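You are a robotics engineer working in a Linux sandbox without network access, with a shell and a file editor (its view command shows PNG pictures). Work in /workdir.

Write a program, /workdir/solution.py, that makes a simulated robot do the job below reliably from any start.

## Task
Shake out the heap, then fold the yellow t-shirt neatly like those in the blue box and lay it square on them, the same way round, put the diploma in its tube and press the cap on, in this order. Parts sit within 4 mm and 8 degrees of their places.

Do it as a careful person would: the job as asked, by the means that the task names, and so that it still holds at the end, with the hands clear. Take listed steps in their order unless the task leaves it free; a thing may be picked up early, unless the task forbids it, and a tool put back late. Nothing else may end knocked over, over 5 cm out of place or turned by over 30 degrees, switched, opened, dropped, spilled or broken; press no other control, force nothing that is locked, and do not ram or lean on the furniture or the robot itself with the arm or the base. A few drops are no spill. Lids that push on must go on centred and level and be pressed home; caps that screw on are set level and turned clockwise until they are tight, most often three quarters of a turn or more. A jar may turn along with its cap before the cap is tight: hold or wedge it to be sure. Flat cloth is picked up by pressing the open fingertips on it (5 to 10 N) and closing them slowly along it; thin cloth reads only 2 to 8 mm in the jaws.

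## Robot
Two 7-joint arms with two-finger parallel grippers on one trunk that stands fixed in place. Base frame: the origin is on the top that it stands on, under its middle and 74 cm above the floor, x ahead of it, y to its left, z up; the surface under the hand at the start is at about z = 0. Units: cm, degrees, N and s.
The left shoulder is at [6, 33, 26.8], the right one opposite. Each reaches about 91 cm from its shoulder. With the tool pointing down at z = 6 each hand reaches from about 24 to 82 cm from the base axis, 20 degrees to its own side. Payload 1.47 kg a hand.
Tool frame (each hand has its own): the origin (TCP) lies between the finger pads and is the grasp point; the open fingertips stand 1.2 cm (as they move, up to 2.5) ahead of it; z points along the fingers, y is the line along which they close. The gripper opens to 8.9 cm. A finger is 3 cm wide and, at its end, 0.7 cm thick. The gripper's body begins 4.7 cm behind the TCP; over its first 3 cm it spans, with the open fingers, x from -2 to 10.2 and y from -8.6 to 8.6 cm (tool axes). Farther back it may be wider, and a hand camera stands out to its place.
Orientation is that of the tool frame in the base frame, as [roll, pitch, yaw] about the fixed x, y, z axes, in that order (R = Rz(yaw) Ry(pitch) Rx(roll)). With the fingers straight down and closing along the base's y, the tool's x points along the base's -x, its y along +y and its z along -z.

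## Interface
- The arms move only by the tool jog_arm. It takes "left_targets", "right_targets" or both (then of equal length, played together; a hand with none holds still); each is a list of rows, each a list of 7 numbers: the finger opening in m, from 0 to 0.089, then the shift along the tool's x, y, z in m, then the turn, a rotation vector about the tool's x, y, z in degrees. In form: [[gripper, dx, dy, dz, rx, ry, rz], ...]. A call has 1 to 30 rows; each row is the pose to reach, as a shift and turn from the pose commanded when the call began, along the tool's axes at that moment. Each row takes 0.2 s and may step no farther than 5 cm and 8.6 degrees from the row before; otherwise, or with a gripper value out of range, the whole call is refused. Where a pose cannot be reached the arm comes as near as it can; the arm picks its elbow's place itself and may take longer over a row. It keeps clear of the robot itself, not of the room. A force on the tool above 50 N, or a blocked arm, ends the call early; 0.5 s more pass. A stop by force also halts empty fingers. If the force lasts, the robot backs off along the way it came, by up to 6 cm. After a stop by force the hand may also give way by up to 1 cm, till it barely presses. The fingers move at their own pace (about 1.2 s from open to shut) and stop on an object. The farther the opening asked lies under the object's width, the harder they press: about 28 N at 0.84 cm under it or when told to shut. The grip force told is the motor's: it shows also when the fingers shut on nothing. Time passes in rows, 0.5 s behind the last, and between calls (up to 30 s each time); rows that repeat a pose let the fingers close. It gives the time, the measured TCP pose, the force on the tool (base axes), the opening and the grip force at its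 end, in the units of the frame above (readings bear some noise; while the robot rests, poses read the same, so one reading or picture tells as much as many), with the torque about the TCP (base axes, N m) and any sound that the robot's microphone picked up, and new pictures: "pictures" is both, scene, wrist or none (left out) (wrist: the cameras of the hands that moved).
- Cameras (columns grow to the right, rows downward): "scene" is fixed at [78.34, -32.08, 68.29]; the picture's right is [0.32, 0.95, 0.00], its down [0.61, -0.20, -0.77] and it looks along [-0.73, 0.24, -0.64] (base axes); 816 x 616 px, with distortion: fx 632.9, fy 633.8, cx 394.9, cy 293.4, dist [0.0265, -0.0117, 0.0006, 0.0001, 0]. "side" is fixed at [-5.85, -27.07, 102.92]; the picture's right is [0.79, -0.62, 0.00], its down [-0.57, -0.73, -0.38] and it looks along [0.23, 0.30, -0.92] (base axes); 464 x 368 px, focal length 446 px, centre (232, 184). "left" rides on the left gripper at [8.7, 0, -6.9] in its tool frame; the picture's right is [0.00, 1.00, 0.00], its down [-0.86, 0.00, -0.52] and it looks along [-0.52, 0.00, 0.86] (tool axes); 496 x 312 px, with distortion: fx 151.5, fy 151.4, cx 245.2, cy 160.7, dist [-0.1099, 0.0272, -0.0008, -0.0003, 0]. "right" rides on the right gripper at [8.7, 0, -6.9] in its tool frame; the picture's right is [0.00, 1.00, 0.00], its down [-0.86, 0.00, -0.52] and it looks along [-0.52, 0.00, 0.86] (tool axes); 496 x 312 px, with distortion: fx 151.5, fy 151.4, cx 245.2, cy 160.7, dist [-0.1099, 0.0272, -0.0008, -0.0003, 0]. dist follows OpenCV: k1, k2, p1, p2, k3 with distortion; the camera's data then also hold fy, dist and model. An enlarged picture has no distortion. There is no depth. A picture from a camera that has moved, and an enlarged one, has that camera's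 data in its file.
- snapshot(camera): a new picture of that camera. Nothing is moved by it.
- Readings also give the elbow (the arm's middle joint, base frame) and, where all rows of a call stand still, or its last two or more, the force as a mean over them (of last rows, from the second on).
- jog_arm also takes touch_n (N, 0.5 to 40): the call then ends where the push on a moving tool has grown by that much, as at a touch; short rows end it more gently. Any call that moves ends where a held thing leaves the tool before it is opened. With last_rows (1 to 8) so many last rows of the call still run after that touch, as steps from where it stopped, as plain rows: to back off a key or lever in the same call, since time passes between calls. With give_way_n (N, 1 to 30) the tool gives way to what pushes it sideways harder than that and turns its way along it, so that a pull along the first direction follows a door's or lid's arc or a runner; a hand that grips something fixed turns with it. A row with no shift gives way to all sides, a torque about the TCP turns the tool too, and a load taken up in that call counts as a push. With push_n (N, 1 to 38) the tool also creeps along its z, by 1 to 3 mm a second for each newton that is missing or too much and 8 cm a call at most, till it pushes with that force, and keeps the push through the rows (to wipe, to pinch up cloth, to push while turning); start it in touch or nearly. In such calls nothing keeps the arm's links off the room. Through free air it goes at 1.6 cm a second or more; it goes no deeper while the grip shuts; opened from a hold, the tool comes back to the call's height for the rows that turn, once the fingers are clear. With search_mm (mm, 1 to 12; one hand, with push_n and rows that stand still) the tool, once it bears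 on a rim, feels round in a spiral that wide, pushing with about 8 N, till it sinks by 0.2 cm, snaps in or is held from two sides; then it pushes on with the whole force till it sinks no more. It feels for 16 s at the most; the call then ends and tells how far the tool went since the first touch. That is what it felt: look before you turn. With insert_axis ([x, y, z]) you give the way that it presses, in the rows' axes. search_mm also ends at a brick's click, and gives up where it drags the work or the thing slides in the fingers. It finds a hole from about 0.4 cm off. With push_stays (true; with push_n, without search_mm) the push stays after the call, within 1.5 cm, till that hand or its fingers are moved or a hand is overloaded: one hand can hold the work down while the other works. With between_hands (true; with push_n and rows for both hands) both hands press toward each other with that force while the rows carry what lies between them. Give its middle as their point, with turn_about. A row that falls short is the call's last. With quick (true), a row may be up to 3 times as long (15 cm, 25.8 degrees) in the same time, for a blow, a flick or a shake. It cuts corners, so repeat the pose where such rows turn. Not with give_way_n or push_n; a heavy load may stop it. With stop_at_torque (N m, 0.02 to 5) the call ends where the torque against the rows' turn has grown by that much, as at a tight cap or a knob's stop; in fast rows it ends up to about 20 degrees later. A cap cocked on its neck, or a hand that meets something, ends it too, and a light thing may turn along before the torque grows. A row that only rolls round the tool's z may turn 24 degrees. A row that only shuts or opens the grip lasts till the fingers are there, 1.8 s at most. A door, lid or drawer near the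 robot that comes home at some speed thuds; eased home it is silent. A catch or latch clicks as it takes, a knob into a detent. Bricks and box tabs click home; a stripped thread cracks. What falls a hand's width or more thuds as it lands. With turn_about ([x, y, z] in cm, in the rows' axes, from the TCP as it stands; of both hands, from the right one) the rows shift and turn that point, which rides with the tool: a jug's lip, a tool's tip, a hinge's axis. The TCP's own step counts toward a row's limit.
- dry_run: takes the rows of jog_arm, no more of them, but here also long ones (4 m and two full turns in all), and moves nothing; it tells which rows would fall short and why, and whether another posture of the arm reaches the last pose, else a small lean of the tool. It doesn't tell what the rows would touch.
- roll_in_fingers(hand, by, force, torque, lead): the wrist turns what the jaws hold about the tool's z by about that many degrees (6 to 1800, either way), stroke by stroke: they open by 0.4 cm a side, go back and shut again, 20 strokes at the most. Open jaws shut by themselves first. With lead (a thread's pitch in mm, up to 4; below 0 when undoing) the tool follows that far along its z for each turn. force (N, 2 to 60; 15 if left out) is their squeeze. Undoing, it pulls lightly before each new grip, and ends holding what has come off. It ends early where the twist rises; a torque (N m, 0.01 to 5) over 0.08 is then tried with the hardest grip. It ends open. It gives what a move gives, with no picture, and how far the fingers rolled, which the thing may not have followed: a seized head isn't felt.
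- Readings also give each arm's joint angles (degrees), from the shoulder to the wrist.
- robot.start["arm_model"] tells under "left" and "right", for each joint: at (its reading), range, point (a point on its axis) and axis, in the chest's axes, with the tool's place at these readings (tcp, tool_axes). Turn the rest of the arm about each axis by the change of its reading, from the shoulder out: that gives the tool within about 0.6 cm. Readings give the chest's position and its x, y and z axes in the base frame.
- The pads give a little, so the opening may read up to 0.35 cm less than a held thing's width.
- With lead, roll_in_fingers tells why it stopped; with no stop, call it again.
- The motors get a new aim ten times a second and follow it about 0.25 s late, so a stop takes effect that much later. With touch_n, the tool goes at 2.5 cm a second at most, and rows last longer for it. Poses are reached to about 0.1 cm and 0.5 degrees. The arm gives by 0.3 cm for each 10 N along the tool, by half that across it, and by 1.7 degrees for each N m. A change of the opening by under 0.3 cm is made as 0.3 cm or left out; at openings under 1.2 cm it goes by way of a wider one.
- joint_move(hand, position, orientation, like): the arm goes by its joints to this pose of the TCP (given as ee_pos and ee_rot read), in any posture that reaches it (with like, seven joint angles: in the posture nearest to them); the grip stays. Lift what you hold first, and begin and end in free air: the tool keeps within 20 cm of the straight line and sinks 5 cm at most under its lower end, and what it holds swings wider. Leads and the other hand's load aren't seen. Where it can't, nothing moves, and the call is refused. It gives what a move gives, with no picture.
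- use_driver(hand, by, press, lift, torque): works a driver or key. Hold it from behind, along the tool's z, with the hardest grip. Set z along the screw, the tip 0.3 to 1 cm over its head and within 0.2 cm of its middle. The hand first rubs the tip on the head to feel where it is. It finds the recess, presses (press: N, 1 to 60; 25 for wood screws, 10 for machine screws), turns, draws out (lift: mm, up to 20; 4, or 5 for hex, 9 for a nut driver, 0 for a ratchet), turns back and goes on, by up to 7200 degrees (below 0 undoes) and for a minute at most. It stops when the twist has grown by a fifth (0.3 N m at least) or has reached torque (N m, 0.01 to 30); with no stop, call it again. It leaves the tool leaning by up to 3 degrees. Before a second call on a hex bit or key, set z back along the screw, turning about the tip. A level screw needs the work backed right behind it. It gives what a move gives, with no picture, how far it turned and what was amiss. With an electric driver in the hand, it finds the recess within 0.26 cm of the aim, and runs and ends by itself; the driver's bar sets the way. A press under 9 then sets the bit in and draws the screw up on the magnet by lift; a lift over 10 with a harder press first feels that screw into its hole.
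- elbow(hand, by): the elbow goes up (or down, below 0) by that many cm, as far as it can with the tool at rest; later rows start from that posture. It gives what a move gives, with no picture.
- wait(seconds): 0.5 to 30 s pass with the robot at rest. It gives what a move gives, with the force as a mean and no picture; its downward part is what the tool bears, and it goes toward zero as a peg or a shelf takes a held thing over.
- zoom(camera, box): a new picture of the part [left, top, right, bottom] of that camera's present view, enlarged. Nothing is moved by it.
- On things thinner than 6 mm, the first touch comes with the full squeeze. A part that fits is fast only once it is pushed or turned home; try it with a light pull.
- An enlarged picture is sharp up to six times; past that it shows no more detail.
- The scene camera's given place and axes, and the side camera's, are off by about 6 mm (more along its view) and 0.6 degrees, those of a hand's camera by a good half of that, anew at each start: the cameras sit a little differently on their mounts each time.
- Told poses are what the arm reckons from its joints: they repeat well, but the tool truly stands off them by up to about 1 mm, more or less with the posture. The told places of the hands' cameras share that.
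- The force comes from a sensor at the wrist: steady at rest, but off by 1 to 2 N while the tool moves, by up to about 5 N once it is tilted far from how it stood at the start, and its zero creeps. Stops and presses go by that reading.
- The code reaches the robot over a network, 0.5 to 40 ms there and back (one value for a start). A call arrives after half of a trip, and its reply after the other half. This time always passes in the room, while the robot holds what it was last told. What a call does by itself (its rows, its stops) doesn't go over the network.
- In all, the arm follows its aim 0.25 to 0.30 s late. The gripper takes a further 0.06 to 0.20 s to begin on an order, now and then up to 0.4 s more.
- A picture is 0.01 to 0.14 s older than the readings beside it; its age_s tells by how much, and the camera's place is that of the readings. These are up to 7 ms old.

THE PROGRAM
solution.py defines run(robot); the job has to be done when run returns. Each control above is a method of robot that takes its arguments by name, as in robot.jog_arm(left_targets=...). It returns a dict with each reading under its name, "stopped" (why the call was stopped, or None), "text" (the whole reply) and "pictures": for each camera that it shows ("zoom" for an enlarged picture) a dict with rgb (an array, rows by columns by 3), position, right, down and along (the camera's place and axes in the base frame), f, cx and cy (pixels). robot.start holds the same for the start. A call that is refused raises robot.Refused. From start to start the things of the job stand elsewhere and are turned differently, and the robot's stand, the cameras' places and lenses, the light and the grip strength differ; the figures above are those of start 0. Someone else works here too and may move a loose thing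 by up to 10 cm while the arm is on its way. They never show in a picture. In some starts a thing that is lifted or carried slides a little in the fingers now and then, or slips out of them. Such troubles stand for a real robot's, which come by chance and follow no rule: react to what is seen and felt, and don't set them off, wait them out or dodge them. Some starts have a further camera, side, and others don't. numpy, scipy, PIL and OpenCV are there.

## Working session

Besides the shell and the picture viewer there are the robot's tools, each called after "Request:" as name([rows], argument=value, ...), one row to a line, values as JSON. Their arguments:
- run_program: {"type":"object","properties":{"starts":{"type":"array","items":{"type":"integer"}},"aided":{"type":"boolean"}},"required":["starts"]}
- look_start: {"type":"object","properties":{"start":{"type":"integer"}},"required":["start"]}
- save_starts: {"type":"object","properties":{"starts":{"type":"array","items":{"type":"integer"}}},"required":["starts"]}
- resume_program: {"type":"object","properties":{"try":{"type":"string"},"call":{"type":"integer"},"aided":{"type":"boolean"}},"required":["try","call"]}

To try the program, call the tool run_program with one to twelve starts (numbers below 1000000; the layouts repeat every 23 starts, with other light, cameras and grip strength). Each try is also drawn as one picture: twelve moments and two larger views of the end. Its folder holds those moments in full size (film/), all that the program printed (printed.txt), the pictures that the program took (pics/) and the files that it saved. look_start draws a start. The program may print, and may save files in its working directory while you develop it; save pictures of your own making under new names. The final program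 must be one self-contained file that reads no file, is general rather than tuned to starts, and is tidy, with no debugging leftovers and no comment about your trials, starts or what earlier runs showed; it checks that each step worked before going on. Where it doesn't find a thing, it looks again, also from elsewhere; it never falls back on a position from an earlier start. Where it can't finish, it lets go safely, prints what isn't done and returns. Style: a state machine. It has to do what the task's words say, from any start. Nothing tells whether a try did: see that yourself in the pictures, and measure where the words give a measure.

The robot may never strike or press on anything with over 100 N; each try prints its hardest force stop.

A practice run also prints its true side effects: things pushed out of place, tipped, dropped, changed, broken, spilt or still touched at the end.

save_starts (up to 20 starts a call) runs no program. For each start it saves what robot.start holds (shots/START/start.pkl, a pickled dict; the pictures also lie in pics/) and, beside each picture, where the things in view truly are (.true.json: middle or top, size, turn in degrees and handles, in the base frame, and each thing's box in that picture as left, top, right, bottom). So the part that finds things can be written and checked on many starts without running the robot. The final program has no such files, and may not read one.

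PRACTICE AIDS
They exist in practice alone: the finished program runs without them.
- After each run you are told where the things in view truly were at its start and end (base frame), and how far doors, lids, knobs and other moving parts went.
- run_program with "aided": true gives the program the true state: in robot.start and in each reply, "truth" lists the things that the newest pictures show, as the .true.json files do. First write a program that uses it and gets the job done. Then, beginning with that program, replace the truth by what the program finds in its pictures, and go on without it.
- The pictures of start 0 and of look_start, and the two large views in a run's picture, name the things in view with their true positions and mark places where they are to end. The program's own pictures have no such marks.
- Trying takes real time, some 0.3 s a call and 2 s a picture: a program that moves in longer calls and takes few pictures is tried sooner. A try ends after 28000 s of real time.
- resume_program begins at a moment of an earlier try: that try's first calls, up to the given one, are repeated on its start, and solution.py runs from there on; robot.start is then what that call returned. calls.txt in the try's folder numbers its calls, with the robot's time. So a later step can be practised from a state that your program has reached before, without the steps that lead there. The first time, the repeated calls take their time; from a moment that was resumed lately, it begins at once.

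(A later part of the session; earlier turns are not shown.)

```bash
cd /workdir && cat src/a_motion.py src/b_hands.py
```

```text
import itertools
from dataclasses import dataclass, replace

import cv2
import numpy as np
from scipy import ndimage
from scipy.optimize import least_squares, minimize
from scipy.spatial.transform import Rotation

HANDS = ("left", "right")
OPEN = 8.9
FINGERTIP = 2.4
UP = np.array([0.0, 0.0, 1.0])
CAMERA_IN_TOOL = np.array([8.7, 0.0, -6.9])
CAMERA_TILT = 31.0


class Trouble(Exception):
    """A step did not go as planned."""


# ---------------------------------------------------------------- geometry

def heading(degrees):
    a = np.radians(degrees)
    return np.array([np.cos(a), np.sin(a), 0.0])


def azimuth(v):
    return float(np.degrees(np.arctan2(v[1], v[0])))


def wrap(degrees):
    return (degrees + 180.0) % 360.0 - 180.0


def at(p, z):
    return np.array([p[0], p[1], z], float)


def norm(v):
    return float(np.linalg.norm(v))


def turn(axis, degrees):
    return Rotation.from_rotvec(np.radians(degrees) * np.asarray(axis, float)).as_matrix()


def lean(toward, degrees):
    """The rotation that tips an upright hand's body toward a compass direction."""
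    return turn(heading(toward + 90.0), degrees)


def upright(camera_side):
    """Fingers straight down, with the hand's camera toward a compass direction."""
    return turn(UP, camera_side) @ np.diag([1.0, -1.0, -1.0])


def frames(poses):
    """TCP places and tool axes of poses (fingertip x, y, z, camera side, lean x, lean y, opening)."""
    tilt = Rotation.from_rotvec(np.c_[-poses[:, 5], poses[:, 4], np.zeros(len(poses))], degrees=True)
    R = (tilt * Rotation.from_rotvec(np.outer(poses[:, 3], UP), degrees=True)).as_matrix() * [1, -1, -1]
    return poses[:, :3] - FINGERTIP * R[:, :, 2], R


def other(hand):
    return HANDS[hand == "left"]


# ---------------------------------------------------------------- arm model

# Balls that cover the right arm standing straight up: joint, place from the shoulder, radius.
ARM_BALLS = np.array([
    (0, 0, 0, 0, 5.5), (0, 0, 0, -8, 5), (0, 0, 0, -15, 5), (0, 0, 0, -22, 5.3),
    (1, 0, 8, 0, 5.5), (1, 0, 8, 7, 5), (1, 0, 5, 13, 5), (1, 0, 0, 16, 5),
    (2, 0, -1, 22, 5), (2, 5.2, -7, 29.3, 5.2), (3, 5.2, 0.5, 29.3, 5.4),
    (3, 0, 0, 35, 5), (3, -2.5, 0, 41, 4.6), (3, -2.5, 0, 46, 4.6), (4, -2.5, -1, 51, 4.6),
    (4, -2.5, -6, 57, 4), (4, -2.5, -6, 63.5, 4.2), (5, -2.5, 0, 63.5, 4.2),
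    (5, -10.1, 0, 63, 4.8), (5, -10.1, 0, 68, 4.2), (5, -10.1, 0, 73, 4.2)])
# Balls that cover the hand, in tool axes: place, radius, and how each follows the opening.
HAND_BALLS = np.array([
    (0, 2.3, -6.3, 3.6, 0), (0, -2.3, -6.3, 3.6, 0), (0, 1.9, -11, 4.1, 0), (0, -1.9, -11, 4.1, 0),
    (0, 0, -16.5, 5.3, 0), (9.2, 0, -7.8, 2.4, 0), (5.5, 0, -10, 1.8, 0), (-3.6, 0, -10, 2.9, 0),
    (0, 3.8, -4.7, 2.0, 0.33), (0, -3.8, -4.7, 2.0, -0.33), (0, 0.8, -1.5, 1.7, 0.5), (0, -0.8, -1.5, 1.7, -0.5)])
RADII = np.r_[ARM_BALLS[:, 4], HAND_BALLS[:, 3]]
ROOT, WRIST = slice(0, 8), slice(15, None)
# The robot's own camera post.
POST = np.array([(0, 0, 3, 4.8), (3.5, 0, 10.5, 3.2), (-2, 0, 10.5, 3.5), (-7, 0, 11, 4), (-12, 0, 78, 9)]
                + [(2.5 - 0.26 * z, 0, z, 2.6) for z in range(15, 70, 4)], float)
# The arms keep out of these boxes (low corner, high corner) beyond the table's left edge.
KEEP_OUT = np.array([[(-99, 43, -99), (23, 99, 32)], [(-99, 45, -99), (-7.5, 99, 60)],
                     [(-99, 50, -99), (23, 99, 42)]], float)


def jacobian(tcp, points, axes):
    return np.concatenate([np.cross(axes, tcp[:, None] - points) / 30, axes], 2)


class Arm:
    """Kinematics of one arm; every method works on a batch of postures (radians)."""

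    def __init__(self, start, hand):
        model = start["arm_model"][hand]
        origin, axes = np.array(start["chest position"]), np.array(start["chest axes"])
        self.limits = np.radians(model["range"])
        self.points = np.array(model["point"]) @ axes + origin
        self.axes = np.array(model["axis"]) @ axes
        self.axes /= np.linalg.norm(self.axes, axis=1, keepdims=True)
        self.tcp = np.array(model["tcp"]) @ axes + origin
        self.tool = (np.array(model["tool_axes"]) @ axes).T
        self.tcp, self.tool, self.points, self.axes = (v[0] for v in self.forward(-np.radians([model["at"]]))[:4])
        self.base = self.points[0]
        self.mirror = np.sign(self.axes[0, 2])

    def forward(self, q):
        """Tool place and axes, joint points and axes, and each link's turn and shift."""
        K = np.cross(np.eye(3), self.axes[:, None])
        steps = np.eye(3) + np.sin(q)[..., None, None] * K + (1 - np.cos(q))[..., None, None] * (K @ K)
        R, t = np.eye(3)[None], np.zeros((len(q), 3))
        points, turns, shifts = [], [], []
        for i in range(7):
            points.append(R @ self.points[i] + t)
            R = R @ steps[:, i]
            t = points[-1] - R @ self.points[i]
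            turns.append(R)
            shifts.append(t)
        turns = np.stack(turns, 1)
        axes = np.einsum("njab,jb->nja", turns, self.axes)
        return R @ self.tcp + t, R @ self.tool, np.stack(points, 1), axes, turns, np.stack(shifts, 1)

    def follow(self, q, p, R, rounds=2):
        """The postures that jogging from q to the poses ends in, and by how much they miss (cm)."""
        for i in range(rounds + 1):
            tcp, tool, points, axes = self.forward(q)[:4]
            error = np.c_[(p - tcp) / 30, Rotation.from_matrix(R @ tool.transpose(0, 2, 1)).as_rotvec()]
            if i == rounds:
                return q, 30 * np.linalg.norm(error, axis=1)
            J = jacobian(tcp, points, axes)
            dq = (J @ np.linalg.solve(J.transpose(0, 2, 1) @ J + 3e-4 * np.eye(6), error[..., None]))[..., 0]
            dq *= 0.4 / np.maximum(0.4, np.abs(dq).max(1, keepdims=True))
            q = np.clip(q + dq, self.limits[:, 0] + 0.05, self.limits[:, 1] - 0.05)

    def plain(self, p, R):
        """Postures with the elbow up for the poses, and by how much they miss (cm)."""
        wrist = p - 25 * R[:, :, 2] - self.base
        bearing = np.arctan2(wrist[:, 1], wrist[:, 0])
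        side = R[:, :, 0] + R[:, :, 2] * R[:, 2:, 0] / (1.001 - R[:, 2:, 2])
        q = np.tile(np.radians([0.0, 0, 0, 110, 0, 70, 0]), (len(p), 1))
        q[:, 0] = self.mirror * bearing
        q[:, 6] = self.mirror * np.radians(wrap(np.degrees(bearing - np.arctan2(side[:, 1], side[:, 0]))))
        return self.follow(q, p, R, rounds=9)

    def elbow_up(self, q):
        """The postures after their elbows have gone up with the tool at rest, and how far they rose."""
        p, R, before = self.forward(q)[:3]
        for _ in range(8):
            tcp, _, points, axes = self.forward(q)[:4]
            free = np.linalg.svd(jacobian(tcp, points, axes))[0][:, :, -1]
            slope = (np.cross(axes[:, :3], points[:, 3:4] - points[:, :3])[..., 2] * free[:, :3]).sum(1, keepdims=True)
            if np.abs(slope).max() < 2:
                break
            q = self.follow(q + np.sign(slope) * np.clip(0.12 * (np.abs(slope) - 1.5), 0, 0.22) * free, p, R, 1)[0]
        return q, points[:, 3, 2] - before[:, 3, 2]

    def sweep(self, q, first, last, steps, things):
        """Jogs between poses: the end postures and, for each step, the arm's balls and its margins (cm)."""
        balls, margins = [], []
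        stride = np.linalg.norm((last - first) * [4, 4, 4, 0.4, 1.7, 1.7, 0], axis=1) / steps + 3
        for share in np.arange(1, steps + 1) / steps:
            before, (q, miss) = q, self.follow(q, *frames(first + share * (last - first)))
            swing = np.degrees(np.abs(q - before)[:, :4].max(1)) / stride
            balls.append(self.balls(q, last[0, 6]).astype(np.float32))
            margins.append(np.c_[clearance(balls[-1], things), 3.3 - 3 * miss, 4.5 - 2 * swing, self.spare(q) / 6])
        return q, np.stack(balls, 1), np.stack(margins, 1)

    def spare(self, q):
        """How many degrees the postures stay from the joints' limits and from a stretched elbow."""
        margins = np.degrees(np.abs(q[..., None] - self.limits)).min(2)
        margins[:, 3] = np.minimum(np.degrees(q[:, 3]) - 35, margins[:, 3] + 7)
        return margins.min(1)

    def balls(self, q, opening):
        tcp, tool, _, _, turns, shifts = self.forward(q)
        joint = ARM_BALLS[:, 0].astype(int)
        rest = self.base + ARM_BALLS[:, 1:4] * [1, self.mirror, 1]
        hand = HAND_BALLS[:, :3] + np.outer(HAND_BALLS[:, 4], [0, opening, 0])
        return np.concatenate([np.einsum("njab,jb->nja", turns[:, joint], rest) + shifts[:, joint],
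                               np.einsum("nab,jb->nja", tool, hand) + tcp[:, None]], 1)


def gaps(a, ra, b, rb):
    """The least gap between two sets of balls, for each member of the batch."""
    square = (a * a).sum(-1)[..., None] + (b * b).sum(-1)[..., None, :] - 2 * a @ np.swapaxes(b, -1, -2)
    return (np.sqrt(np.maximum(square, 0)) - ra[:, None] - rb).min((-1, -2))


def clearance(balls, things):
    """How far an arm stays from the post, the given things, the keep-out boxes, the table and itself."""
    moving, radii = balls[..., 4:, :], RADII[4:]
    fixed = np.r_[POST, things]
    outside = np.maximum(KEEP_OUT[:, 0] - moving[..., None, :], moving[..., None, :] - KEEP_OUT[:, 1])
    return np.c_[gaps(moving, radii, fixed[:, :3], fixed[:, 3]),
                 (np.linalg.norm(np.maximum(outside, 0), axis=-1).min(-1) - radii).min(-1),
                 (moving[..., :-2, 2] - radii[:-2]).min(-1) + 1.5,
                 gaps(balls[..., WRIST, :], RADII[WRIST], balls[..., ROOT, :], RADII[ROOT])]


# ---------------------------------------------------------------- moving the hands

@dataclass
class Goal:
    """Where the lowest point of the fingertips is to go, and how freely the hand may stand there."""
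    tip: np.ndarray
    opening: float = None
    sides: tuple = ()       # compass directions that the hand's camera side may take
    spin: float = 0.0       # without sides: the turn since the goal before
    play: float = 0.0       # how far the hand may be turned off that
    tilt: tuple = (0, 0)    # the wished lean of the hand's body
    give: float = 36.0      # how far the lean may differ from that
    level: float = 0.0      # how much it matters that both fingertips are equally high
    dip: tuple = (0, 0)     # ... or as high as with this lean
    poise: float = 0.8      # how much it matters that the elbow is up
    drift: float = 0.0      # how far the hands of this leg may shift together
    steady: bool = False    # the hand keeps the turn and lean that it has

    def poses(self, turns, opening):
        """The poses for camera sides and leans, and how much the fingertips' slant counts against each."""
        poses = np.c_[np.tile(self.tip, (len(turns), 1)), turns, np.full(len(turns), opening)]
        R = frames(poses)[1]
        poses[:, 2] += np.abs(R[:, 2, :2]) @ [1.5, opening / 2 + 0.6]
        return poses, 10 * self.level * R[:, :, 1] @ np.r_[np.radians(self.dip[:2]), 1]


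@dataclass
class Waypoint:
    pose: np.ndarray
    side: float
    elbow_first: bool = False


@dataclass
class Branch:
    """One hand's way so far in a search."""
    q: np.ndarray
    way: list
    cost: float = 0.0
    room: float = 99.0
    balls: np.ndarray = None


DEBUG_PLAN = __import__('os').environ.get('DP')  # DEV
# The gap between the right arm's foot and the camera post, by which that hand gets behind the robot.
GATE = np.array([4.0, -14.0, 33.0])
# Where both arms have the most room.
MIDDLE = np.array([27.0, 0.0, 28.0])
LEANS = np.array([(0, 0)] + [r * heading(a)[:2] for r in (0.45, 1.0) for a in range(0, 360, 45)])


def pair(middle, direction, half, **freedom):
    """A leg for both hands, the left one in a direction from their middle."""
    return {h: Goal(middle + s * half * heading(direction), **freedom) for h, s in zip(HANDS, (1, -1))}


def row_count(changes, shift, angle):
    """How many rows some changes of pose take, at so many cm and degrees a row."""
    return 1 + int(max(max((norm(d[:3]) + 0.045 * norm(d[4:6])) / shift, (abs(d[3]) + norm(d[4:6])) / angle) for d in changes))


def crowding(room):
    return 2 * np.maximum(0, 3 - room) ** 2 + 60 * np.maximum(0, 1 - room)


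class Hands:
    """Plans and plays the motions of both hands and keeps the newest readings."""

    def __init__(self, robot):
        self.robot = robot
        self.last = robot.start
        self.arms = {hand: Arm(robot.start, hand) for hand in HANDS}
        self.opening = {hand: min(OPEN, self.width(hand)) for hand in HANDS}
        self.side = dict.fromkeys(HANDS, 0.0)
        self.things = np.zeros((0, 4))

    def width(self, hand):
        return self.last[hand + "_width"]

    def force(self, hand):
        return np.array(self.last[hand + "_force"], float)

    def joints(self, hand):
        return np.radians(self.last[hand + "_joint angles"])

    def frame(self, hand):
        return (np.array(self.last[hand + "_ee_pos"], float),
                Rotation.from_euler("xyz", self.last[hand + "_ee_rot"], degrees=True).as_matrix())

    def pose(self, hand):
        p, R = self.frame(hand)
        toward, angle = azimuth(-R[:, 2]), np.degrees(np.arctan2(norm(R[:2, 2]), -R[2, 2]))
        side = self.side[hand] + wrap(azimuth(lean(toward, -angle) @ R[:, 0]) - self.side[hand])
        return np.r_[p + FINGERTIP * R[:, 2], side, angle * heading(toward)[:2], self.opening[hand]]

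    def tip(self, hand):
        return self.pose(hand)[:3]

    def choices(self, hand, branch, goal):
        """The poses that meet a goal, with the camera side that each stands for and its cost."""
        arm, before = self.arms[hand], branch.way[-1].pose
        twist = -arm.mirror * np.degrees(branch.q[6]) - wrap(azimuth(goal.tip - arm.base) - azimuth(before[:3] - arm.base))
        sides = [before[3] + wrap(twist + side - before[3]) - twist for side in goal.sides] or [branch.way[-1].side + goal.spin]
        opening = before[6] if goal.opening is None else goal.opening
        found = []
        for side, off in itertools.product(sides, (0, -0.5, 0.5, -1, 1) if goal.play else (0,)):
            yaw = side + off * goal.play
            for share in (LEANS if goal.give else LEANS[:1]) @ turn(UP, yaw)[:2, :2].T:
                found.append((yaw, *(goal.tilt[:2] + goal.give * share), side, 3 * off ** 2 + 4 * share @ share))
        found = np.array([(*before[3:6], branch.way[-1].side, 0)] if goal.steady else found)
        poses, slant = goal.poses(found[:, :3], opening)
        return poses, found[:, 3], found[:, 4] + (((poses - before)[:, 3:6] / [130, 45, 45]) ** 2).sum(1) + slant ** 2

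    def extend(self, hand, branches, goal, steps):
        """For each branch, its best few continuations to the goal, with the elbow as it is or raised first."""
        arm = self.arms[hand]
        if goal is None:
            return [[replace(b, way=b.way + b.way[-1:], balls=arm.balls(b.q[None], b.way[-1].pose[6]))] for b in branches]
        batches = []
        for i, (branch, raised, sag) in enumerate(zip(branches, *arm.elbow_up(np.array([b.q for b in branches])))):
            poses, sides, cost = self.choices(hand, branch, goal)
            for lift, q, extra in [(False, branch.q, goal.poise * sag), (True, raised, 2.0)][:1 + (goal.poise * sag > 1.2)]:
                batches.append((poses, sides, cost + extra,
                                *(np.repeat([v], len(poses), 0) for v in (i, lift, q, branch.way[-1].pose))))
        poses, sides, cost, parent, lift, q, first = map(np.concatenate, zip(*batches))
        q, balls, margins = arm.sweep(q, first, poses, steps, self.things)
        room = margins.min((1, 2))
        cost = cost + crowding(room)
        grown = []
        for i, b in enumerate(branches):
            best = [k for side in np.unique(sides[parent == i])
                    for k in sorted(np.flatnonzero((parent == i) & (sides == side)), key=cost.__getitem__)[:14]]
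            grown.append([Branch(q[k], b.way + [Waypoint(poses[k], sides[k], lift[k])], b.cost + cost[k],
                                 min(b.room, room[k]), balls[k]) for k in best])
        return grown

    def search(self, legs, least):
        """Rough waypoints through the legs ({hand: Goal} each), or None if all leave less than the least room."""
        beam = [(0.0, 99.0, *(Branch(self.joints(h), [Waypoint(self.pose(h), self.pose(h)[3])]) for h in HANDS))]
        for leg in legs:
            far = max(max(norm(leg[h].tip - b.way[-1].pose[:3]), abs(leg[h].spin) / 5, 30 * bool(leg[h].sides))
                      for h, b in zip(HANDS, beam[0][2:]) if h in leg)
            steps, grown = int(np.clip(far / 4 + 1, 3, 12)), []
            for i, hand in enumerate(HANDS):
                distinct = {id(state[2 + i]): state[2 + i] for state in beam}
                grown.append(dict(zip(distinct, self.extend(hand, list(distinct.values()), leg.get(hand), steps))))
            kinds = {}
            for shared, room, left, right in beam:
                lefts, rights = grown[0][id(left)], grown[1][id(right)]
                a, b = (np.array([branch.balls for branch in group], np.float32) for group in (lefts, rights))
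                apart = gaps(a[:, None], RADII, b[None], RADII).min(-1)
                for (i, j), cost in np.ndenumerate(shared + crowding(apart)):
                    state = cost, min(room, apart[i, j], lefts[i].room, rights[j].room), lefts[i], rights[j]
                    if state[1] > least:
                        kinds.setdefault(tuple(round(b.way[-1].side) for b in state[2:]), []).append(state)
            beam = [state for states in kinds.values()
                    for state in sorted(states, key=self.total)[:max(1, 6 // len(kinds))]]
            beam = sorted(beam, key=self.total)[:8]
            if not beam:
                if DEBUG_PLAN: print('      dead', {h: np.round(g.tip, 1).tolist() for h, g in leg.items()})  # DEV
                return None
            if DEBUG_PLAN: print('      leg', *[(np.round(b.way[-1].pose).astype(int).tolist(), np.degrees(b.q).round().astype(int).tolist(), round(float(b.room),1), why(self.arms[h], b.q, b.way[-1].pose[6], self.things)) for h, b in zip(HANDS, beam[0][2:]) if h in leg], round(beam[0][1],1))  # DEV
        return [{h: b.way[i + 1] for h, b in zip(HANDS, beam[0][2:]) if h in leg} for i, leg in enumerate(legs)]

    def rehearse(self, legs, way, changes):
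        """Tries a batch of changes (per leg: a shift, then turn and lean of each hand): poses, shortfalls and room."""
        count = len(changes)
        q = {h: np.tile(self.joints(h), (count, 1)) for h in HANDS}
        now = {h: self.pose(h) for h in HANDS}
        balls = {h: self.arms[h].balls(q[h], now[h][6])[:, None] for h in HANDS}
        planned, poses, margins, costs = dict(now), [], [], []
        for leg, points, change in zip(legs, way, changes.reshape(count, -1, 3, 3).swapaxes(0, 1)):
            balls = {h: b[:, -1:] for h, b in balls.items()}
            steps = row_count([point.pose - planned[h] for h, point in points.items()], 4, 14) + 1
            planned.update((h, point.pose) for h, point in points.items())
            for h, point in points.items():
                goal, first = leg[h], now[h]
                freedom = np.array([goal.play, goal.give, goal.give]) + 1e-9
                turns = point.pose[3:6] + freedom * change[:, 1 + HANDS.index(h)]
                now[h], slant = goal.poses(np.broadcast_to(first[..., 3:6], turns.shape) if goal.steady else turns, point.pose[6])
                now[h][:, :3] += goal.drift * change[:, 0] * [1, 1, 0.4]
                q[h] = self.arms[h].elbow_up(q[h])[0] if point.elbow_first else q[h]
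                q[h], balls[h], margin = self.arms[h].sweep(q[h], first, now[h], steps, self.things)
                used = np.c_[change[:, 0], (now[h][:, 3:6] - [point.side, *goal.tilt[:2]]) / np.maximum(freedom, 1)]
                margins.append(margin.reshape(count, -1))
                costs += [used * (1 + 0.5 * used ** 4), 0.5 * slant[:, None]]
            margins.append(gaps(balls["left"], RADII, balls["right"], RADII))
            poses.append({h: now[h] for h in points})
        margins = np.hstack(margins)
        return poses, np.hstack([np.maximum(0, 2.8 - margins) + 2 * np.maximum(0, 1.8 - margins), *costs]), margins.min(1)

    def ease(self, legs, way):
        """Works a tight way loose within its goals' freedom: the new waypoints and their room."""
        change = np.zeros(9 * len(legs))
        unit = np.eye(len(change))
        (poses, _, room), best = self.rehearse(legs, way, change[None]), 0
        for _ in range(8):
            if room[best] > 2:
                break
            errors = self.rehearse(legs, way, np.r_[[change], change + 0.03 * unit])[1]
            slopes = (errors[1:] - errors[0]) / 0.03
            steps = [np.linalg.solve(slopes @ slopes.T + damping * unit, slopes @ errors[0]) for damping in 4.0 ** np.arange(7)]
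            poses, after, room = self.rehearse(legs, way, change - steps)
            best = np.linalg.norm(after, axis=1).argmin()
            change = change - steps[best]
            if DEBUG_PLAN: print('      ease', norm(after[best]), room[best])  # DEV
            if norm(after[best]) > 0.96 * norm(errors[0]):
                break
        return [{h: replace(point, pose=new[h][best]) for h, point in points.items()} for points, new in zip(way, poses)], room[best]

    def plan(self, routes):
        """Waypoints for the first of the routes (lists of legs) that has ample room, or else the roomiest."""
        best, room = None, 0.4
        for tried, legs in enumerate(routes):
            way = self.search(legs, room - 4)
            way, found = self.ease(legs, way) if way else (None, 0)
            if found > room:
                best, room = way, found
            if room > max(0.8, 1.7 - 0.2 * tried):
                break
        self.info = f"<{tried} {room:.1f}>"  # DEV
        if best is None:
            print("   refused", [{h[0]: np.round(g.tip).tolist() for h, g in leg.items()} for leg in legs[:4]])  # DEV
            raise Trouble("no clear way for the arms")
        return best

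    def ways_out(self, leg, inward):
        """The legs that take low hands up and a share of the way inward, and through the gate as a leg needs it."""
        tips = {h: self.tip(h) for h in HANDS}
        if tips["left"][0] < -6 and tips["left"][1] < 6:
            legs = [{"left": Goal(np.array([tips["left"][0], GATE[1] - 4, 19]), play=40, tilt=(60, 0), give=22),
                     "right": Goal(at(tips["right"] + [-3, 3, 0], 24), play=20)},
                    {"left": Goal(GATE + [6, 0, -7], play=30, tilt=(50, 0), give=22)}]
        else:
            rise = {h: Goal(at(tip + inward * (tip[0] > -6) * (MIDDLE - tip), 13), play=20, drift=3,
                            tilt=0.5 * self.pose(h)[4:6] + 8 * heading(azimuth(tip - self.arms[h].base))[:2])
                    for h, tip in tips.items() if tip[2] < 9.5}
            legs = [rise] if rise else []
        if "right" in leg and (tips["right"][0] < -6) != (leg["right"].tip[0] < -6):
            legs.append({"right": Goal(GATE, sides=(100,), play=30)})
        return legs, {**tips, **{h: goal.tip for leg in legs for h, goal in leg.items()}}

    def routes_to(self, leg, count=10):
        """Routes through free air to a leg: up and straight there at first, then by ever wider detours."""
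        start, tips = self.ways_out(leg, 0.2)
        yield [*start, leg]
        if len(leg) == 2:
            yield from ([*start, *self.circling(tips, leg, early), leg] for early in (False, True))
        dice = np.random.default_rng(0)
        for width, inward in zip(np.linspace(6, 18, count - 1), itertools.cycle((0.2, 0, 0.4))):
            (start, tips), via = self.ways_out(leg, inward), {}
            for h, goal in leg.items():
                away = heading(azimuth(tips[h] - tips[other(h)]) + dice.uniform(-80, 80))
                place = tips[h] + dice.uniform(0, 1) * (goal.tip - tips[h]) + dice.uniform(0.3, 1) * width * away
                via[h] = Goal(at(place, max(place[2], 21)), sides=goal.sides if dice.random() < 0.5 else (), play=60, drift=6)
            yield [*start, via, leg]

    @staticmethod
    def circling(tips, leg, turn_early):
        """Legs on which the hands go round each other, well apart, to above a leg's goals."""
        ends = np.array([[tips[h] for h in HANDS], [leg[h].tip for h in HANDS]])
        first, last = (wrap(azimuth(left - right) - 90) + 90 for left, right in ends)
        legs = []
        for share in np.linspace(0.15, 0.85, 2 + int(abs(last - first) / 70)):
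            middle = 0.6 * np.average(ends.mean(1), 0, [1 - share, share]) + 0.4 * MIDDLE
            legs.append(pair(at(middle, max(middle[2], 24)), first + share * (last - first), 14, play=50, drift=8))
        for hand, goal in legs[0 if turn_early else -1].items():
            goal.sides = leg[hand].sides
        return legs

    @staticmethod
    def total(state):
        return state[0] + state[2].cost + state[3].cost

    def move(self, *legs, pace=4.5, **options):
        """Goes through planned waypoints, no faster than pace (cm a row); tells whether a touch ended it."""
        now = {hand: self.pose(hand) for hand in HANDS if any(hand in leg for leg in legs)}
        tracks = {hand: [] for hand in now}
        for leg in legs:
            for hand in (hand for hand in leg if leg[hand].elbow_first):
                if self.play(tracks, **options):
                    return True
                tracks = {hand: [] for hand in now}
                self.last = self.robot.elbow(hand=hand, by=30)
                self.note([hand])  # DEV
            steps = {hand: (leg[hand].pose if hand in leg else pose) - pose for hand, pose in now.items()}
            rows = row_count(steps.values(), pace, 8.3)
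            for hand, step in steps.items():
                tracks[hand] += [now[hand] + step * np.r_[[row / rows] * 6, 1] for row in range(1, rows + 1)]
                now[hand] = tracks[hand][-1]
        return self.play(tracks, **options)

    def go(self, *legs, **options):
        return self.move(*self.plan([legs]), **options)

    def play(self, tracks, **options):
        """Jogs through one pose a row; tells whether an asked-for touch ended it."""
        length = len(next(iter(tracks.values())))
        most = 20 if length and any(np.ptp(np.array(track)[:, 3]) > 140 for track in tracks.values()) else 30
        for first in range(0, length, most):
            targets = {}
            for hand, track in tracks.items():
                poses = np.array(track[first:first + most])
                (p, R), (places, turns) = self.frame(hand), frames(poses)
                targets[hand + "_targets"] = np.c_[np.clip(poses[:, 6] / 100, 0, 0.089), (places - p) @ R / 100,
                                                   Rotation.from_matrix(R.T @ turns).as_rotvec(degrees=True)].tolist()
                self.side[hand], self.opening[hand] = poses[-1, [3, 6]]
            self.last = self.robot.jog_arm(**targets, **{"pictures": "none", **options})
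            self.note({h: t[first:first + most][-1] for h, t in tracks.items()})  # DEV
            if self.last["stopped"]:
                if "as was asked" in self.last["stopped"] or "search_mm" in options:
                    return True
                raise Trouble(self.last["stopped"])
        return False

    def grip(self, hands, opening, before=0, after=0, **options):
        """Sets the fingers with the hands at rest."""
        self.play({h: [self.pose(h)] * before + [np.r_[self.pose(h)[:6], opening]] * (1 + after) for h in hands}, **options)

    def repose(self, hand, pose):
        """Goes by the joints to a pose, ending with the elbow up; tells whether the arm found a way."""
        p, R = frames(pose[None])
        try:
            self.last = self.robot.joint_move(
                hand=hand, position=p[0].tolist(), like=np.degrees(self.arms[hand].plain(p, R)[0][0]).tolist(),
                orientation=Rotation.from_matrix(R[0]).as_euler("xyz", degrees=True).tolist())
        except self.robot.Refused:
            return False
        self.note([hand])  # DEV
        if self.last["stopped"]:
            raise Trouble(self.last["stopped"])
        return True
```

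```bash
cd /workdir && cat src/c_see.py src/c_shirt.py src/ids.py src/dev.py src/dev2.py
```

```text
# ---------------------------------------------------------------- pictures

def project(picture, points):
    """The pixels at which a picture shows points of the base frame."""
    x, y, z = ((points - picture["position"]) @ picture[axis] for axis in ("right", "down", "along"))
    x, y = x / np.maximum(z, 0.1), y / np.maximum(z, 0.1)
    k1, k2, p1, p2, k3 = np.zeros(5) if picture.get("dist") is None else picture["dist"]
    r = x * x + y * y
    gain = 1 + r * (k1 + r * (k2 + r * k3))
    x, y = x * gain + 2 * p1 * x * y + p2 * (r + 2 * x * x), y * gain + p1 * (r + 2 * y * y) + 2 * p2 * x * y
    return np.stack([x * picture["f"] + picture["cx"], y * picture.get("fy", picture["f"]) + picture["cy"]], -1)


def table_colour(picture):
    """The colour of the table top, which fills most of a picture from above."""
    rgb = cv2.blur(picture["rgb"], (5, 5))[::4, ::4].reshape(-1, 3).astype(float)
    grey = rgb[rgb.min(1) > 0.65 * rgb.max(1)]
    return np.median(grey[grey.sum(1) > np.percentile(grey.sum(1), 35)], axis=0)


class Chart:
    """A picture redrawn as a map of a level plane, with the table's colour as white."""

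    def __init__(self, picture, white, middle, reach, scale=5):
        self.camera, self.scale, self.z = np.array(picture["position"], float), scale, middle[2]
        self.origin = np.array(middle[:2]) - reach
        self.grid = self.place(np.moveaxis(np.indices((int(2 * reach * scale) + 1,) * 2), 0, -1))
        pixels = project(picture, self.grid).astype(np.float32)
        self.rgb = cv2.remap(cv2.GaussianBlur((picture["rgb"] / white).astype(np.float32), (0, 0), 0.8),
                             pixels, None, cv2.INTER_LINEAR, borderMode=cv2.BORDER_REPLICATE)
        self.seen = ((pixels >= 0) & (pixels < picture["rgb"].shape[1::-1])).all(-1)
        r, g, b = np.moveaxis(self.rgb + 0.01, -1, 0)
        warm = self.seen & (g > 0.66 * r) & (r > 0.14)
        self.yellow = warm & (g < r) & (b / g < 0.9 * g / r - 0.14)
        self.brown = warm & (g < 0.85 * r) & (b < 0.76 * g) & ~self.yellow
        self.red = self.seen & (g < 0.62 * r) & (b > 0.6 * g) & (b < 0.75 * r) & (r > 0.25)
        self.blue = self.seen & (r < 0.7 * b) & (g < 0.9 * b) & (b > 0.1)
        self.green = self.seen & (g > 1.08 * r) & (g > 1.18 * b) & (g > 0.2)

    def place(self, index):
        xy = np.asarray(index) / self.scale + self.origin
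        return np.concatenate([xy, np.full(xy.shape[:-1] + (1,), self.z)], -1)

    def index(self, points):
        return (np.asarray(points)[..., :2] - self.origin) * self.scale

    def sample(self, field, points):
        index = np.moveaxis(self.index(np.atleast_2d(points)), -1, 0)
        return ndimage.map_coordinates(field.astype(np.float32, copy=False), index, order=1, mode="nearest")

    def raised(self, points, z):
        """Where what is drawn at the points truly is, if it lies at height z."""
        return self.camera + (points - self.camera) * (self.camera[2] - z) / (self.camera[2] - points[..., 2:])

    def area(self, mask):
        return mask.sum() / self.scale ** 2

    def morph(self, mask, operation, size):
        kernel = cv2.getStructuringElement(cv2.MORPH_ELLIPSE, (int(size * self.scale) | 1,) * 2)
        return cv2.morphologyEx(mask.astype(np.uint8), operation, kernel) > 0

    def blobs(self, mask, least):
        """The connected parts of a mask that cover at least so many square cm, largest first."""
        labels, _ = ndimage.label(mask)
        sizes = np.bincount(labels.ravel())[1:] / self.scale ** 2
        return [labels == i + 1 for i in np.argsort(-sizes) if sizes[i] >= least]

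    def outside(self, mask):
        """For each cell, how far it lies outside the mask (below zero inside)."""
        inner, outer = (cv2.distanceTransform(m.astype(np.uint8), cv2.DIST_L2, 5) for m in (mask, ~mask))
        return (outer - inner + mask - 0.5) / self.scale

    def outline(self, mask):
        contours, _ = cv2.findContours(mask.astype(np.uint8), cv2.RETR_EXTERNAL, cv2.CHAIN_APPROX_NONE)
        return self.place(max(contours, key=len)[:, 0, ::-1])

    def cloth(self):
        """The yellow garments in view, largest first."""
        mask = ndimage.binary_fill_holes(self.morph(self.morph(self.yellow, cv2.MORPH_OPEN, 0.6), cv2.MORPH_CLOSE, 1.0))
        return self.blobs(self.morph(mask, cv2.MORPH_OPEN, 1.0), 60)

    def rims(self, radius):
        """Centres of round edges of about a radius, clearest first; the side away from the camera counts most."""
        logs = cv2.GaussianBlur(np.log(self.rgb + 0.25), (0, 0), 0.04 * self.scale)
        gx, gy = (np.gradient(logs, axis=axis) for axis in (0, 1))
        strength = np.sqrt((gx * gx + gy * gy).sum(-1))
        weight = self.seen / (strength + 1e-6) / (strength + 0.08)
        cos, sin = weight * (gx * gx - gy * gy).sum(-1), weight * 2 * (gx * gy).sum(-1)
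        span = int(1.3 * radius * self.scale)
        x, y = np.mgrid[-span:span + 1, -span:span + 1] / self.scale
        bearing = np.arctan2(y, x)
        far = 0.3 + (np.cos(bearing - np.radians(azimuth(self.grid.mean((0, 1)) - self.camera))) > -0.1)
        scores = []
        for size in radius * np.array([0.96, 1, 1.04]):
            ring = far * np.exp(-((np.hypot(x, y) - size) * self.scale) ** 2)
            ring = ring / ring.sum() * np.exp(2j * bearing)
            scores.append(cv2.filter2D(cos, -1, ring.real) + cv2.filter2D(sin, -1, ring.imag))
        score = np.max(scores, axis=0)
        peaks = np.argwhere((score > 0.28) & (score == ndimage.maximum_filter(score, span)))
        return self.place(peaks[np.argsort(-score[tuple(peaks.T)])])

    def near(self, point, radius):
        return np.hypot(*np.moveaxis(self.grid[..., :2] - point[:2], -1, 0)) < radius


# ---------------------------------------------------------------- the round things

@dataclass(frozen=True)
class Round:
    name: str
    top: float
    rim: float
    width: float


TUBE = Round("tube", 16.3, 1.87, 4.2)
DIPLOMA = Round("diploma", 15.4, 1.27, 2.7)
CAP = Round("cap", 2.5, 2.15, 4.4)


def find_round(chart, thing):
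    """The centre of the thing's top in a chart of that height, or None."""
    for centre in chart.rims(thing.rim)[:12]:
        inside = chart.near(centre, 0.7 * thing.rim)
        colour = np.median(chart.rgb[inside], axis=0)
        if thing is TUBE:
            fits = colour[0] < 0.45 and 1.5 < chart.area(chart.blue & chart.near(centre, 7)) < 40
        elif thing is DIPLOMA:
            rim = np.percentile(chart.rgb[chart.near(centre, 1.1 * thing.rim) & ~inside], 75, axis=0)
            fits = rim.min() > max(0.45, 0.62 * rim.max()) and 0.6 * colour.max() < colour.min() < 0.75 * rim.min()
        else:
            fits = chart.yellow[inside].mean() > 0.8 and chart.area(chart.yellow & chart.near(centre, 4)) < 27
        if fits:
            return centre
    return None


# ---------------------------------------------------------------- the shirt

# Half the outline of the shirt lying flat, from the middle of the hem to the nape: (across, up) in cm.
HALF_OUTLINE = np.array([(0, 0), (15.5, 0), (15.3, 25.7), (18.2, 23.8), (22.6, 32.2), (11.3, 36.8), (5.2, 39.6),
                         (3, 38.8), (0, 38.5)])
HEM, ARMPIT, UNDERARM, CUFF, SHOULDER, COLLAR = HALF_OUTLINE[1:7]


@dataclass
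class Frame:
    """A place on the table with a direction: up points from a shirt's hem to its collar."""
    origin: np.ndarray
    angle: float

    @property
    def up(self):
        return heading(self.angle)

    @property
    def across(self):
        return heading(self.angle - 90)

    def __call__(self, across, up, z=0.0):
        return at(self.origin, z) + np.multiply.outer(across, self.across) + np.multiply.outer(up, self.up)

    def local(self, points):
        return (points - self.origin) @ self.across, (points - self.origin) @ self.up


def outline_samples():
    """Points all round the flat shirt's outline, with the outward direction at each."""
    points, normals = [], []
    for a, b in itertools.pairwise(HALF_OUTLINE):
        count = int(norm(b - a) / 1.6) + 1
        points += [a + (b - a) * (i + 0.5) / count for i in range(count)]
        normals += [np.array([b[1] - a[1], a[0] - b[0]]) / norm(b - a)] * count
    return tuple(np.r_[v, np.array(v) * [-1, 1]] for v in (points, normals))


OUTLINE, OUTWARD = outline_samples()
SLEEVES = (np.abs(OUTLINE[:, 0]) > SHOULDER[0]) & (OUTLINE[:, 1] > UNDERARM[1])
WHOLE = np.where(SLEEVES, 0.25, 1.0)
HEM_END = WHOLE * (OUTLINE[:, 1] < 9)


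def fit_shirt(chart, mask, weights, angles=range(0, 360, 6)):
    """Lays the weighted part of the flat outline on a silhouette: its frame and mean misfit (cm)."""
    field = chart.outside(mask).astype(np.float32)
    used = weights > 0
    depth = np.repeat([0.0, -2.5], used.sum())
    probes = (np.tile(OUTLINE[used], (2, 1)) + depth[:, None] * np.tile(OUTWARD[used], (2, 1))) @ [1, 1j]
    weight = np.r_[weights[used], weights[used]] / weights.sum()

    def errors(origin, angle):
        spots = np.asarray(origin)[..., None] + probes * np.exp(1j * np.radians(angle - 90))
        found = chart.sample(field, np.stack([spots.real, spots.imag], -1))
        return np.where(depth < 0, np.maximum(0, found + 0.7), found)

    edge = chart.outline(mask)[::chart.scale, :2] @ [1, 1j]
    tries = []
    for angle, anchor in itertools.product(angles, OUTLINE[weights == 1][[0, -1]] @ [1, 1j]):
        origins = edge - anchor * np.exp(1j * np.radians(angle - 90))
        misfit = np.minimum(np.abs(errors(origins, angle)), 3) @ weight
        tries.append((misfit.min(), origins[misfit.argmin()], angle))
    fits = []
    for _, origin, angle in sorted(tries, key=lambda t: t[0])[:4]:
        x = least_squares(lambda x: errors(x[0] + 1j * x[1], x[2]) * np.sqrt(weight / weight.max()),
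                          [origin.real, origin.imag, angle + 720], loss="cauchy", f_scale=0.7,
                          x_scale=[1, 1, 3], diff_step=1e-3, max_nfev=20).x
        fits.append((Frame(at(x, 0), wrap(x[2])), float(np.minimum(np.abs(errors(x[0] + 1j * x[1], x[2])), 3) @ weight)))
    return min(fits, key=lambda fit: fit[1])


@dataclass
class Grip:
    """A spot on the table for the fingertips, and the direction in which the cloth's edge points there."""
    spot: np.ndarray
    outward: float
    opening: float = 4.0
    tilt: tuple = (0, 0)
    askew: float = 0.0
    play: float = 15.0


def edge_grip(chart, mask, near, depth):
    """A grip so deep inside the silhouette from its edge point nearest to a place."""
    edge = chart.outline(mask)
    point = edge[np.linalg.norm(edge - near, axis=1).argmin()]
    outward = azimuth(point - chart.grid[mask & chart.near(point, 3.5)].mean(0))
    return Grip(at(point - depth * heading(outward), 0), outward)


def far_ends(chart, mask):
    """Pairs of pointed ends of a crumpled silhouette, the farthest apart first."""
    edge = chart.outline(mask)
    blunt = chart.sample(cv2.GaussianBlur(mask.astype(np.float32), (0, 0), 1.8 * chart.scale), edge)
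    ends = np.flatnonzero(blunt == ndimage.minimum_filter1d(blunt, 4 * chart.scale, mode="wrap"))
    pairs = sorted(itertools.combinations(ends, 2), key=lambda p: 20 * blunt[list(p)].sum() - norm(edge[p[0]] - edge[p[1]]))
    return [(edge[a], edge[b]) for a, b in pairs]


def fit_box(chart, mask, angle=None):
    """A folded garment's middle and long direction (the one nearest to angle), width and length."""
    edge = chart.outline(mask)
    step = (np.roll(edge, 4 * chart.scale, axis=0) - edge)[:, :2] @ [1, 1j]
    square = np.degrees(np.angle((step ** 4).sum())) / 4
    for _ in range(3):
        off = (np.degrees(np.angle(step)) - square + 45) % 90 - 45
        square += np.average(off, weights=np.exp(-(off / 12) ** 2))
    if angle is None:
        angle = max(square, square + 90, key=lambda a: np.ptp(edge @ heading(a)))
    frame = Frame(np.zeros(3), angle + (square - angle + 45) % 90 - 45)
    across, up = frame.local(chart.grid[mask])
    sides = np.percentile(across, [5, 95])
    ends = np.percentile(up, [0.3, 99.7])
    return Frame(frame(sides.mean(), ends.mean()), frame.angle), np.ptp(sides) / 0.9, np.ptp(ends) + 0.4
IDS={(78.3, -32.1): 0, (79.7, -27.4): 1, (128.7, -49.6): 2, (-55.2, -55.2): 3, (92.0, 44.0): 4, (72.3, 17.7): 5, (80.8, -35.8): 6, (75.9, 27.2): 7, (96.3, 46.3): 8, (91.3, -15.3): 9, (-47.8, -64.4): 10, (-53.0, -30.1): 11, (83.8, -27.0): 12, (87.3, 18.8): 13, (-16.3, -57.4): 14, (81.9, -14.4): 15, (74.3, -39.6): 16, (-46.8, -31.3): 17, (-37.7, -47.1): 18, (78.1, 13.7): 19, (-43.8, -35.8): 20, (-59.7, -29.5): 21, (81.2, 48.4): 22, (103.7, 33.2): 23, (81.3, -32.2): 24, (73.9, -18.0): 25, (104.0, -41.8): 26, (-58.4, -52.6): 27, (85.8, -28.2): 28, (83.2, -28.6): 29, (69.8, 15.9): 30, (127.2, -55.7): 31, (-54.0, -48.7): 32, (91.4, 47.7): 33, (94.7,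 -42.2): 34, (75.9, 28.4): 35, (63.4, 37.5): 36, (-40.1, -36.4): 37, (81.1, -29.4): 38, (94.1, 56.4): 39}
def which(robot): return None if 'scene' not in robot.start.get('pictures',{}) else IDS.get(tuple(np.round(robot.start['pictures']['scene']['position'][:2],1).tolist()))

_log=open('log.txt','w')
_print=print
def print(*a,**k): _print(*a,file=_log,flush=True)

import time,traceback
_T0=time.time()
_MODEL={'arm_model': {'left': {'at': [34.95, 1.85, 11.2, 85.61, -0.34, 92.53, -133.79], 'range': [[-175.0, 175.0], [-116.0, 118.0], [-175.0, 175.0], [-3.0, 181.0], [-175.0, 175.0], [-95.0, 178.0], [-175.0, 175.0]], 'point': [[6.0, 33.0, 0.0], [6.0, 33.0, 0.0], [6.78, 32.46, 29.29], [10.41, 28.67, 29.12], [33.92, 4.3, 38.4], [33.92, 4.3, 38.4], [39.19, -1.19, 28.71]], 'axis': [[0.0, 0.0, -1.0], [0.5728, 0.8197, 0.0], [-0.0265, 0.0185, -0.9995], [0.721, 0.6929, -0.0063], [-0.6924, 0.7201, -0.045], [0.7208, 0.6931, -0.0003], [-0.0003, 0.0008, 1.0]], 'slides': [False, False, False, False, False, False, False], 'tcp': [39.2, -1.2, 13.73], 'tool_axes': [[-1.0, -0.0015, -0.0003], [-0.0015, 1.0, -0.0008], [0.0003, -0.0008, -1.0]]}, 'right': {'at': [67.57, -58.76, -34.83, 127.6, -30.16, 103.83, -140.16], 'range': [[-175.0, 175.0], [-116.0, 118.0], [-175.0, 175.0], [-3.0, 181.0], [-175.0, 175.0], [-95.0, 178.0], [-175.0, 175.0]], 'point': [[6.0, -33.0, 0.0], [6.0, -33.0, 0.0], [-3.56, -56.16, 15.2], [0.07, -55.23, 18.88], [26.88, -37.97, 33.6], [26.88, -37.97, 33.6], [32.72, -33.1, 23.9]], 'axis': [[0.0, 0.0, 1.0], [-0.9244, 0.3815, 0.0], [-0.3262, -0.7903, 0.5186], [-0.6458, 0.587, 0.4883], [0.746, 0.6214, 0.2396], [-0.6401, 0.7683, 0.0007], [0.0001, 0.0009, -1.0]], 'slides': [False, False, False, False, False, False, False], 'tcp': [32.72, -33.09, 8.92], 'tool_axes': [[-1.0, 0.0006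, -0.0001], [0.0006, 1.0, 0.0009], [0.0001, 0.0009, -1.0]]}}, 'chest position': [-0.01, 0.08, 26.81], 'chest axes': [[1.0, 0.0001, 0.0], [-0.0001, 1.0, 0.0], [0.0, 0.0, 1.0]]}
def _note(s,hands):
    l=s.last
    def one(h):
        p=s.pose(h)
        return f"{h[0]}:{np.round(p[:3],1).tolist()} {np.round(p[3:6]).astype(int).tolist()} F{l[h+'_force']} w{l[h+'_width']:.2f}".replace(', ',',')+(f' MISS{norm(hands[h][:3]-p[:3]):.1f}' if isinstance(hands,dict) and not l['stopped'] and norm(hands[h][:3]-p[:3])>.7 else '')
    f=[x.name for x in traceback.extract_stack()[:-1] if x.name not in('play','move','go','grip','repose')][-1]
    print(f"[{l['clock']:.1f}|{time.time()-_T0:.0f}] {f}",*[one(h) for h in hands],getattr(s,'info',''),(l['stopped'] or '').replace('the force on the tool changed by as much as was asked','touch').split(';')[0][:120],l.get('extra',''));s.info=''
Hands.note=_note
_init=Hands.__init__
def _init2(s,robot):
    if 'arm_model' not in robot.start:
        print('resumed',list(robot.start));st=dict(_MODEL);st.update(robot.start if 'left_ee_pos' in robot.start else robot.wait(seconds=.5));robot.start=st
    _init(s,robot)
    for h in HANDS:
        if s.last[h+'_grasp_force']>3 or s.opening[h]<1.2: s.opening[h]=0.0
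Hands.__init__=_init2
def truth(robot,cam):
    r=robot.snapshot(camera=cam)
    for t in r.get('truth',[]):
        if t['name']=='yellow t-shirt': print('   truth',{k:v for k,v in t.items() if k not in('name','box')})
    return r
def why(arm,q,w,things):
    b=arm.balls(q[None],w)[0];m=b[4:];r=RADII[4:];o=np.maximum(KEEP_OUT[:,0]-m[:,None],m[:,None]-KEEP_OUT[:,1])
    k=np.linalg.norm(np.maximum(o,0),axis=-1)-r[:,None]
    d={'post':gaps(m,r,POST[:,:3],POST[:,3]),'things':gaps(m,r,things[:,:3],things[:,3]) if len(things) else 9,'keep%d'%k.min(0).argmin():k.min(),'table':(m[:-2,2]-r[:-2]).min()+1.5,'self':gaps(b[WRIST],RADII[WRIST],b[ROOT],RADII[ROOT]),'lim':arm.spare(q[None])[0]/6}
    return ','.join(f'{n}={v:.1f}' for n,v in d.items() if v<2)
_F=(1,1,1,1,0);_S=(1,1,1,1,.8,.6,.4,0,0,0)
VAR={'angles':[[93],[93],[86],[93],[66],[86],[66]],'shut':[_F,_S,_S,_F],'square':[0,1,1],'opening':[4,5.5],'height':[14.5],'shift':[0.5],'excess':[.5,.5,.5,2,2,2],'tilt':[35,35,10,10],'wipe':[3,3,1],'push':[6,6,6,6,6,6,9,9,9,9,9,9],
 'bite':[5.5,7,7,5.5],'drag':[1,1,3],'lean':[8,20],'roll':[40,40,40,0]}
ORDER=[0,1,2,4,5,6,7,9,12,13,15,16]
_K=[0]
def V(n): return VAR[n][_K[0]%len(VAR[n])]
_N=[0]
def _show(s,tag,pts=(),W=None):
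    c=s.chart;k=1.5;o=np.ascontiguousarray(cv2.resize(np.clip(c.rgb*170,0,255).astype(np.uint8)*c.seen[...,None],None,fx=k,fy=k))
    px=lambda P:np.round(c.index(P)[...,::-1]*k).astype(np.int32)
    if W is not None:
        if isinstance(W,Frame):
            f=W;print('   edges',*[[round(float(s.reach_along(Frame(f.origin,f.angle-90*m),-m*u)),1) for u in(3,12,20,28,34)] for m in(-1,1)],'fit',round(fit_shirt(c,s.mask,WHOLE,[f.angle])[1],2),np.round([*s.site.local(f.origin),f.angle],1))
        else: f,e=fit_shirt(c,s.mask,W);tag+=f' {e:.2f}'
        for m in(1,-1): cv2.polylines(o,[px(f(*(HALF_OUTLINE*[m,1]).T))],False,(0,0,255),1)
    for i,p in enumerate(pts): cv2.circle(o,tuple(px(p).tolist()),3,(255,0,255) if i<2 else (0,255,255),-1)
    o=np.ascontiguousarray(o[::-1,::-1,::-1]);_N[0]+=1;print('   SHOW',tag,round(c.area(s.mask)),'up' if s.face_up() else 'down')
    m=int(7*c.scale*k);o=np.ascontiguousarray(o[m:-m,m:-m])
    cv2.putText(o,tag,(4,o.shape[0]-8),0,.6,(0,0,0),2);cv2.imwrite(f'dbg_{_N[0]:02d}_{tag.split()[0]}.png',o)
Job.show=_show
Job.peek=lambda s:None
def _spy(s):
    s.robot.snapshot(camera='scene');s.robot.snapshot(camera='right')
Job.spy=_spy
def _keep(job,name):
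    import pickle
    d={k:v for k,v in job.__dict__.items() if k not in('robot','hands','chart','mask','found')}
    d={k:(('F',v.origin,v.angle) if isinstance(v,Frame) else v) for k,v in d.items()}
    pickle.dump((d,{t.name:p for t,p in job.found.items()},job.hands.side,job.hands.opening),open(f"st_{job.hands.last['clock']:05.1f}_{name}.pkl",'wb'))
    print('STATE',name)
_run=run
def run(robot):
    k=which(robot);_K[0]=ORDER.index(k) if k in ORDER else 0
    print('VAR',k,{n:V(n) for n in VAR})
    snap=robot.snapshot
    def snapshot(camera):
        r=snap(camera=camera)
        for t in r.get('truth',[]):
            if t['name']=='yellow t-shirt' and camera=='right': print('   truth',*[str(t[n]).replace(' ','') for n in('lies_open','top_z','own_corners','neck','corners')])
        return r
    robot.snapshot=snapshot
    try: _run(robot)
    except Exception as e:
        print('EXC',repr(e),[(x.name,x.lineno) for x in traceback.extract_tb(e.__traceback__)][2:]);_print(repr(e)[:150])
```

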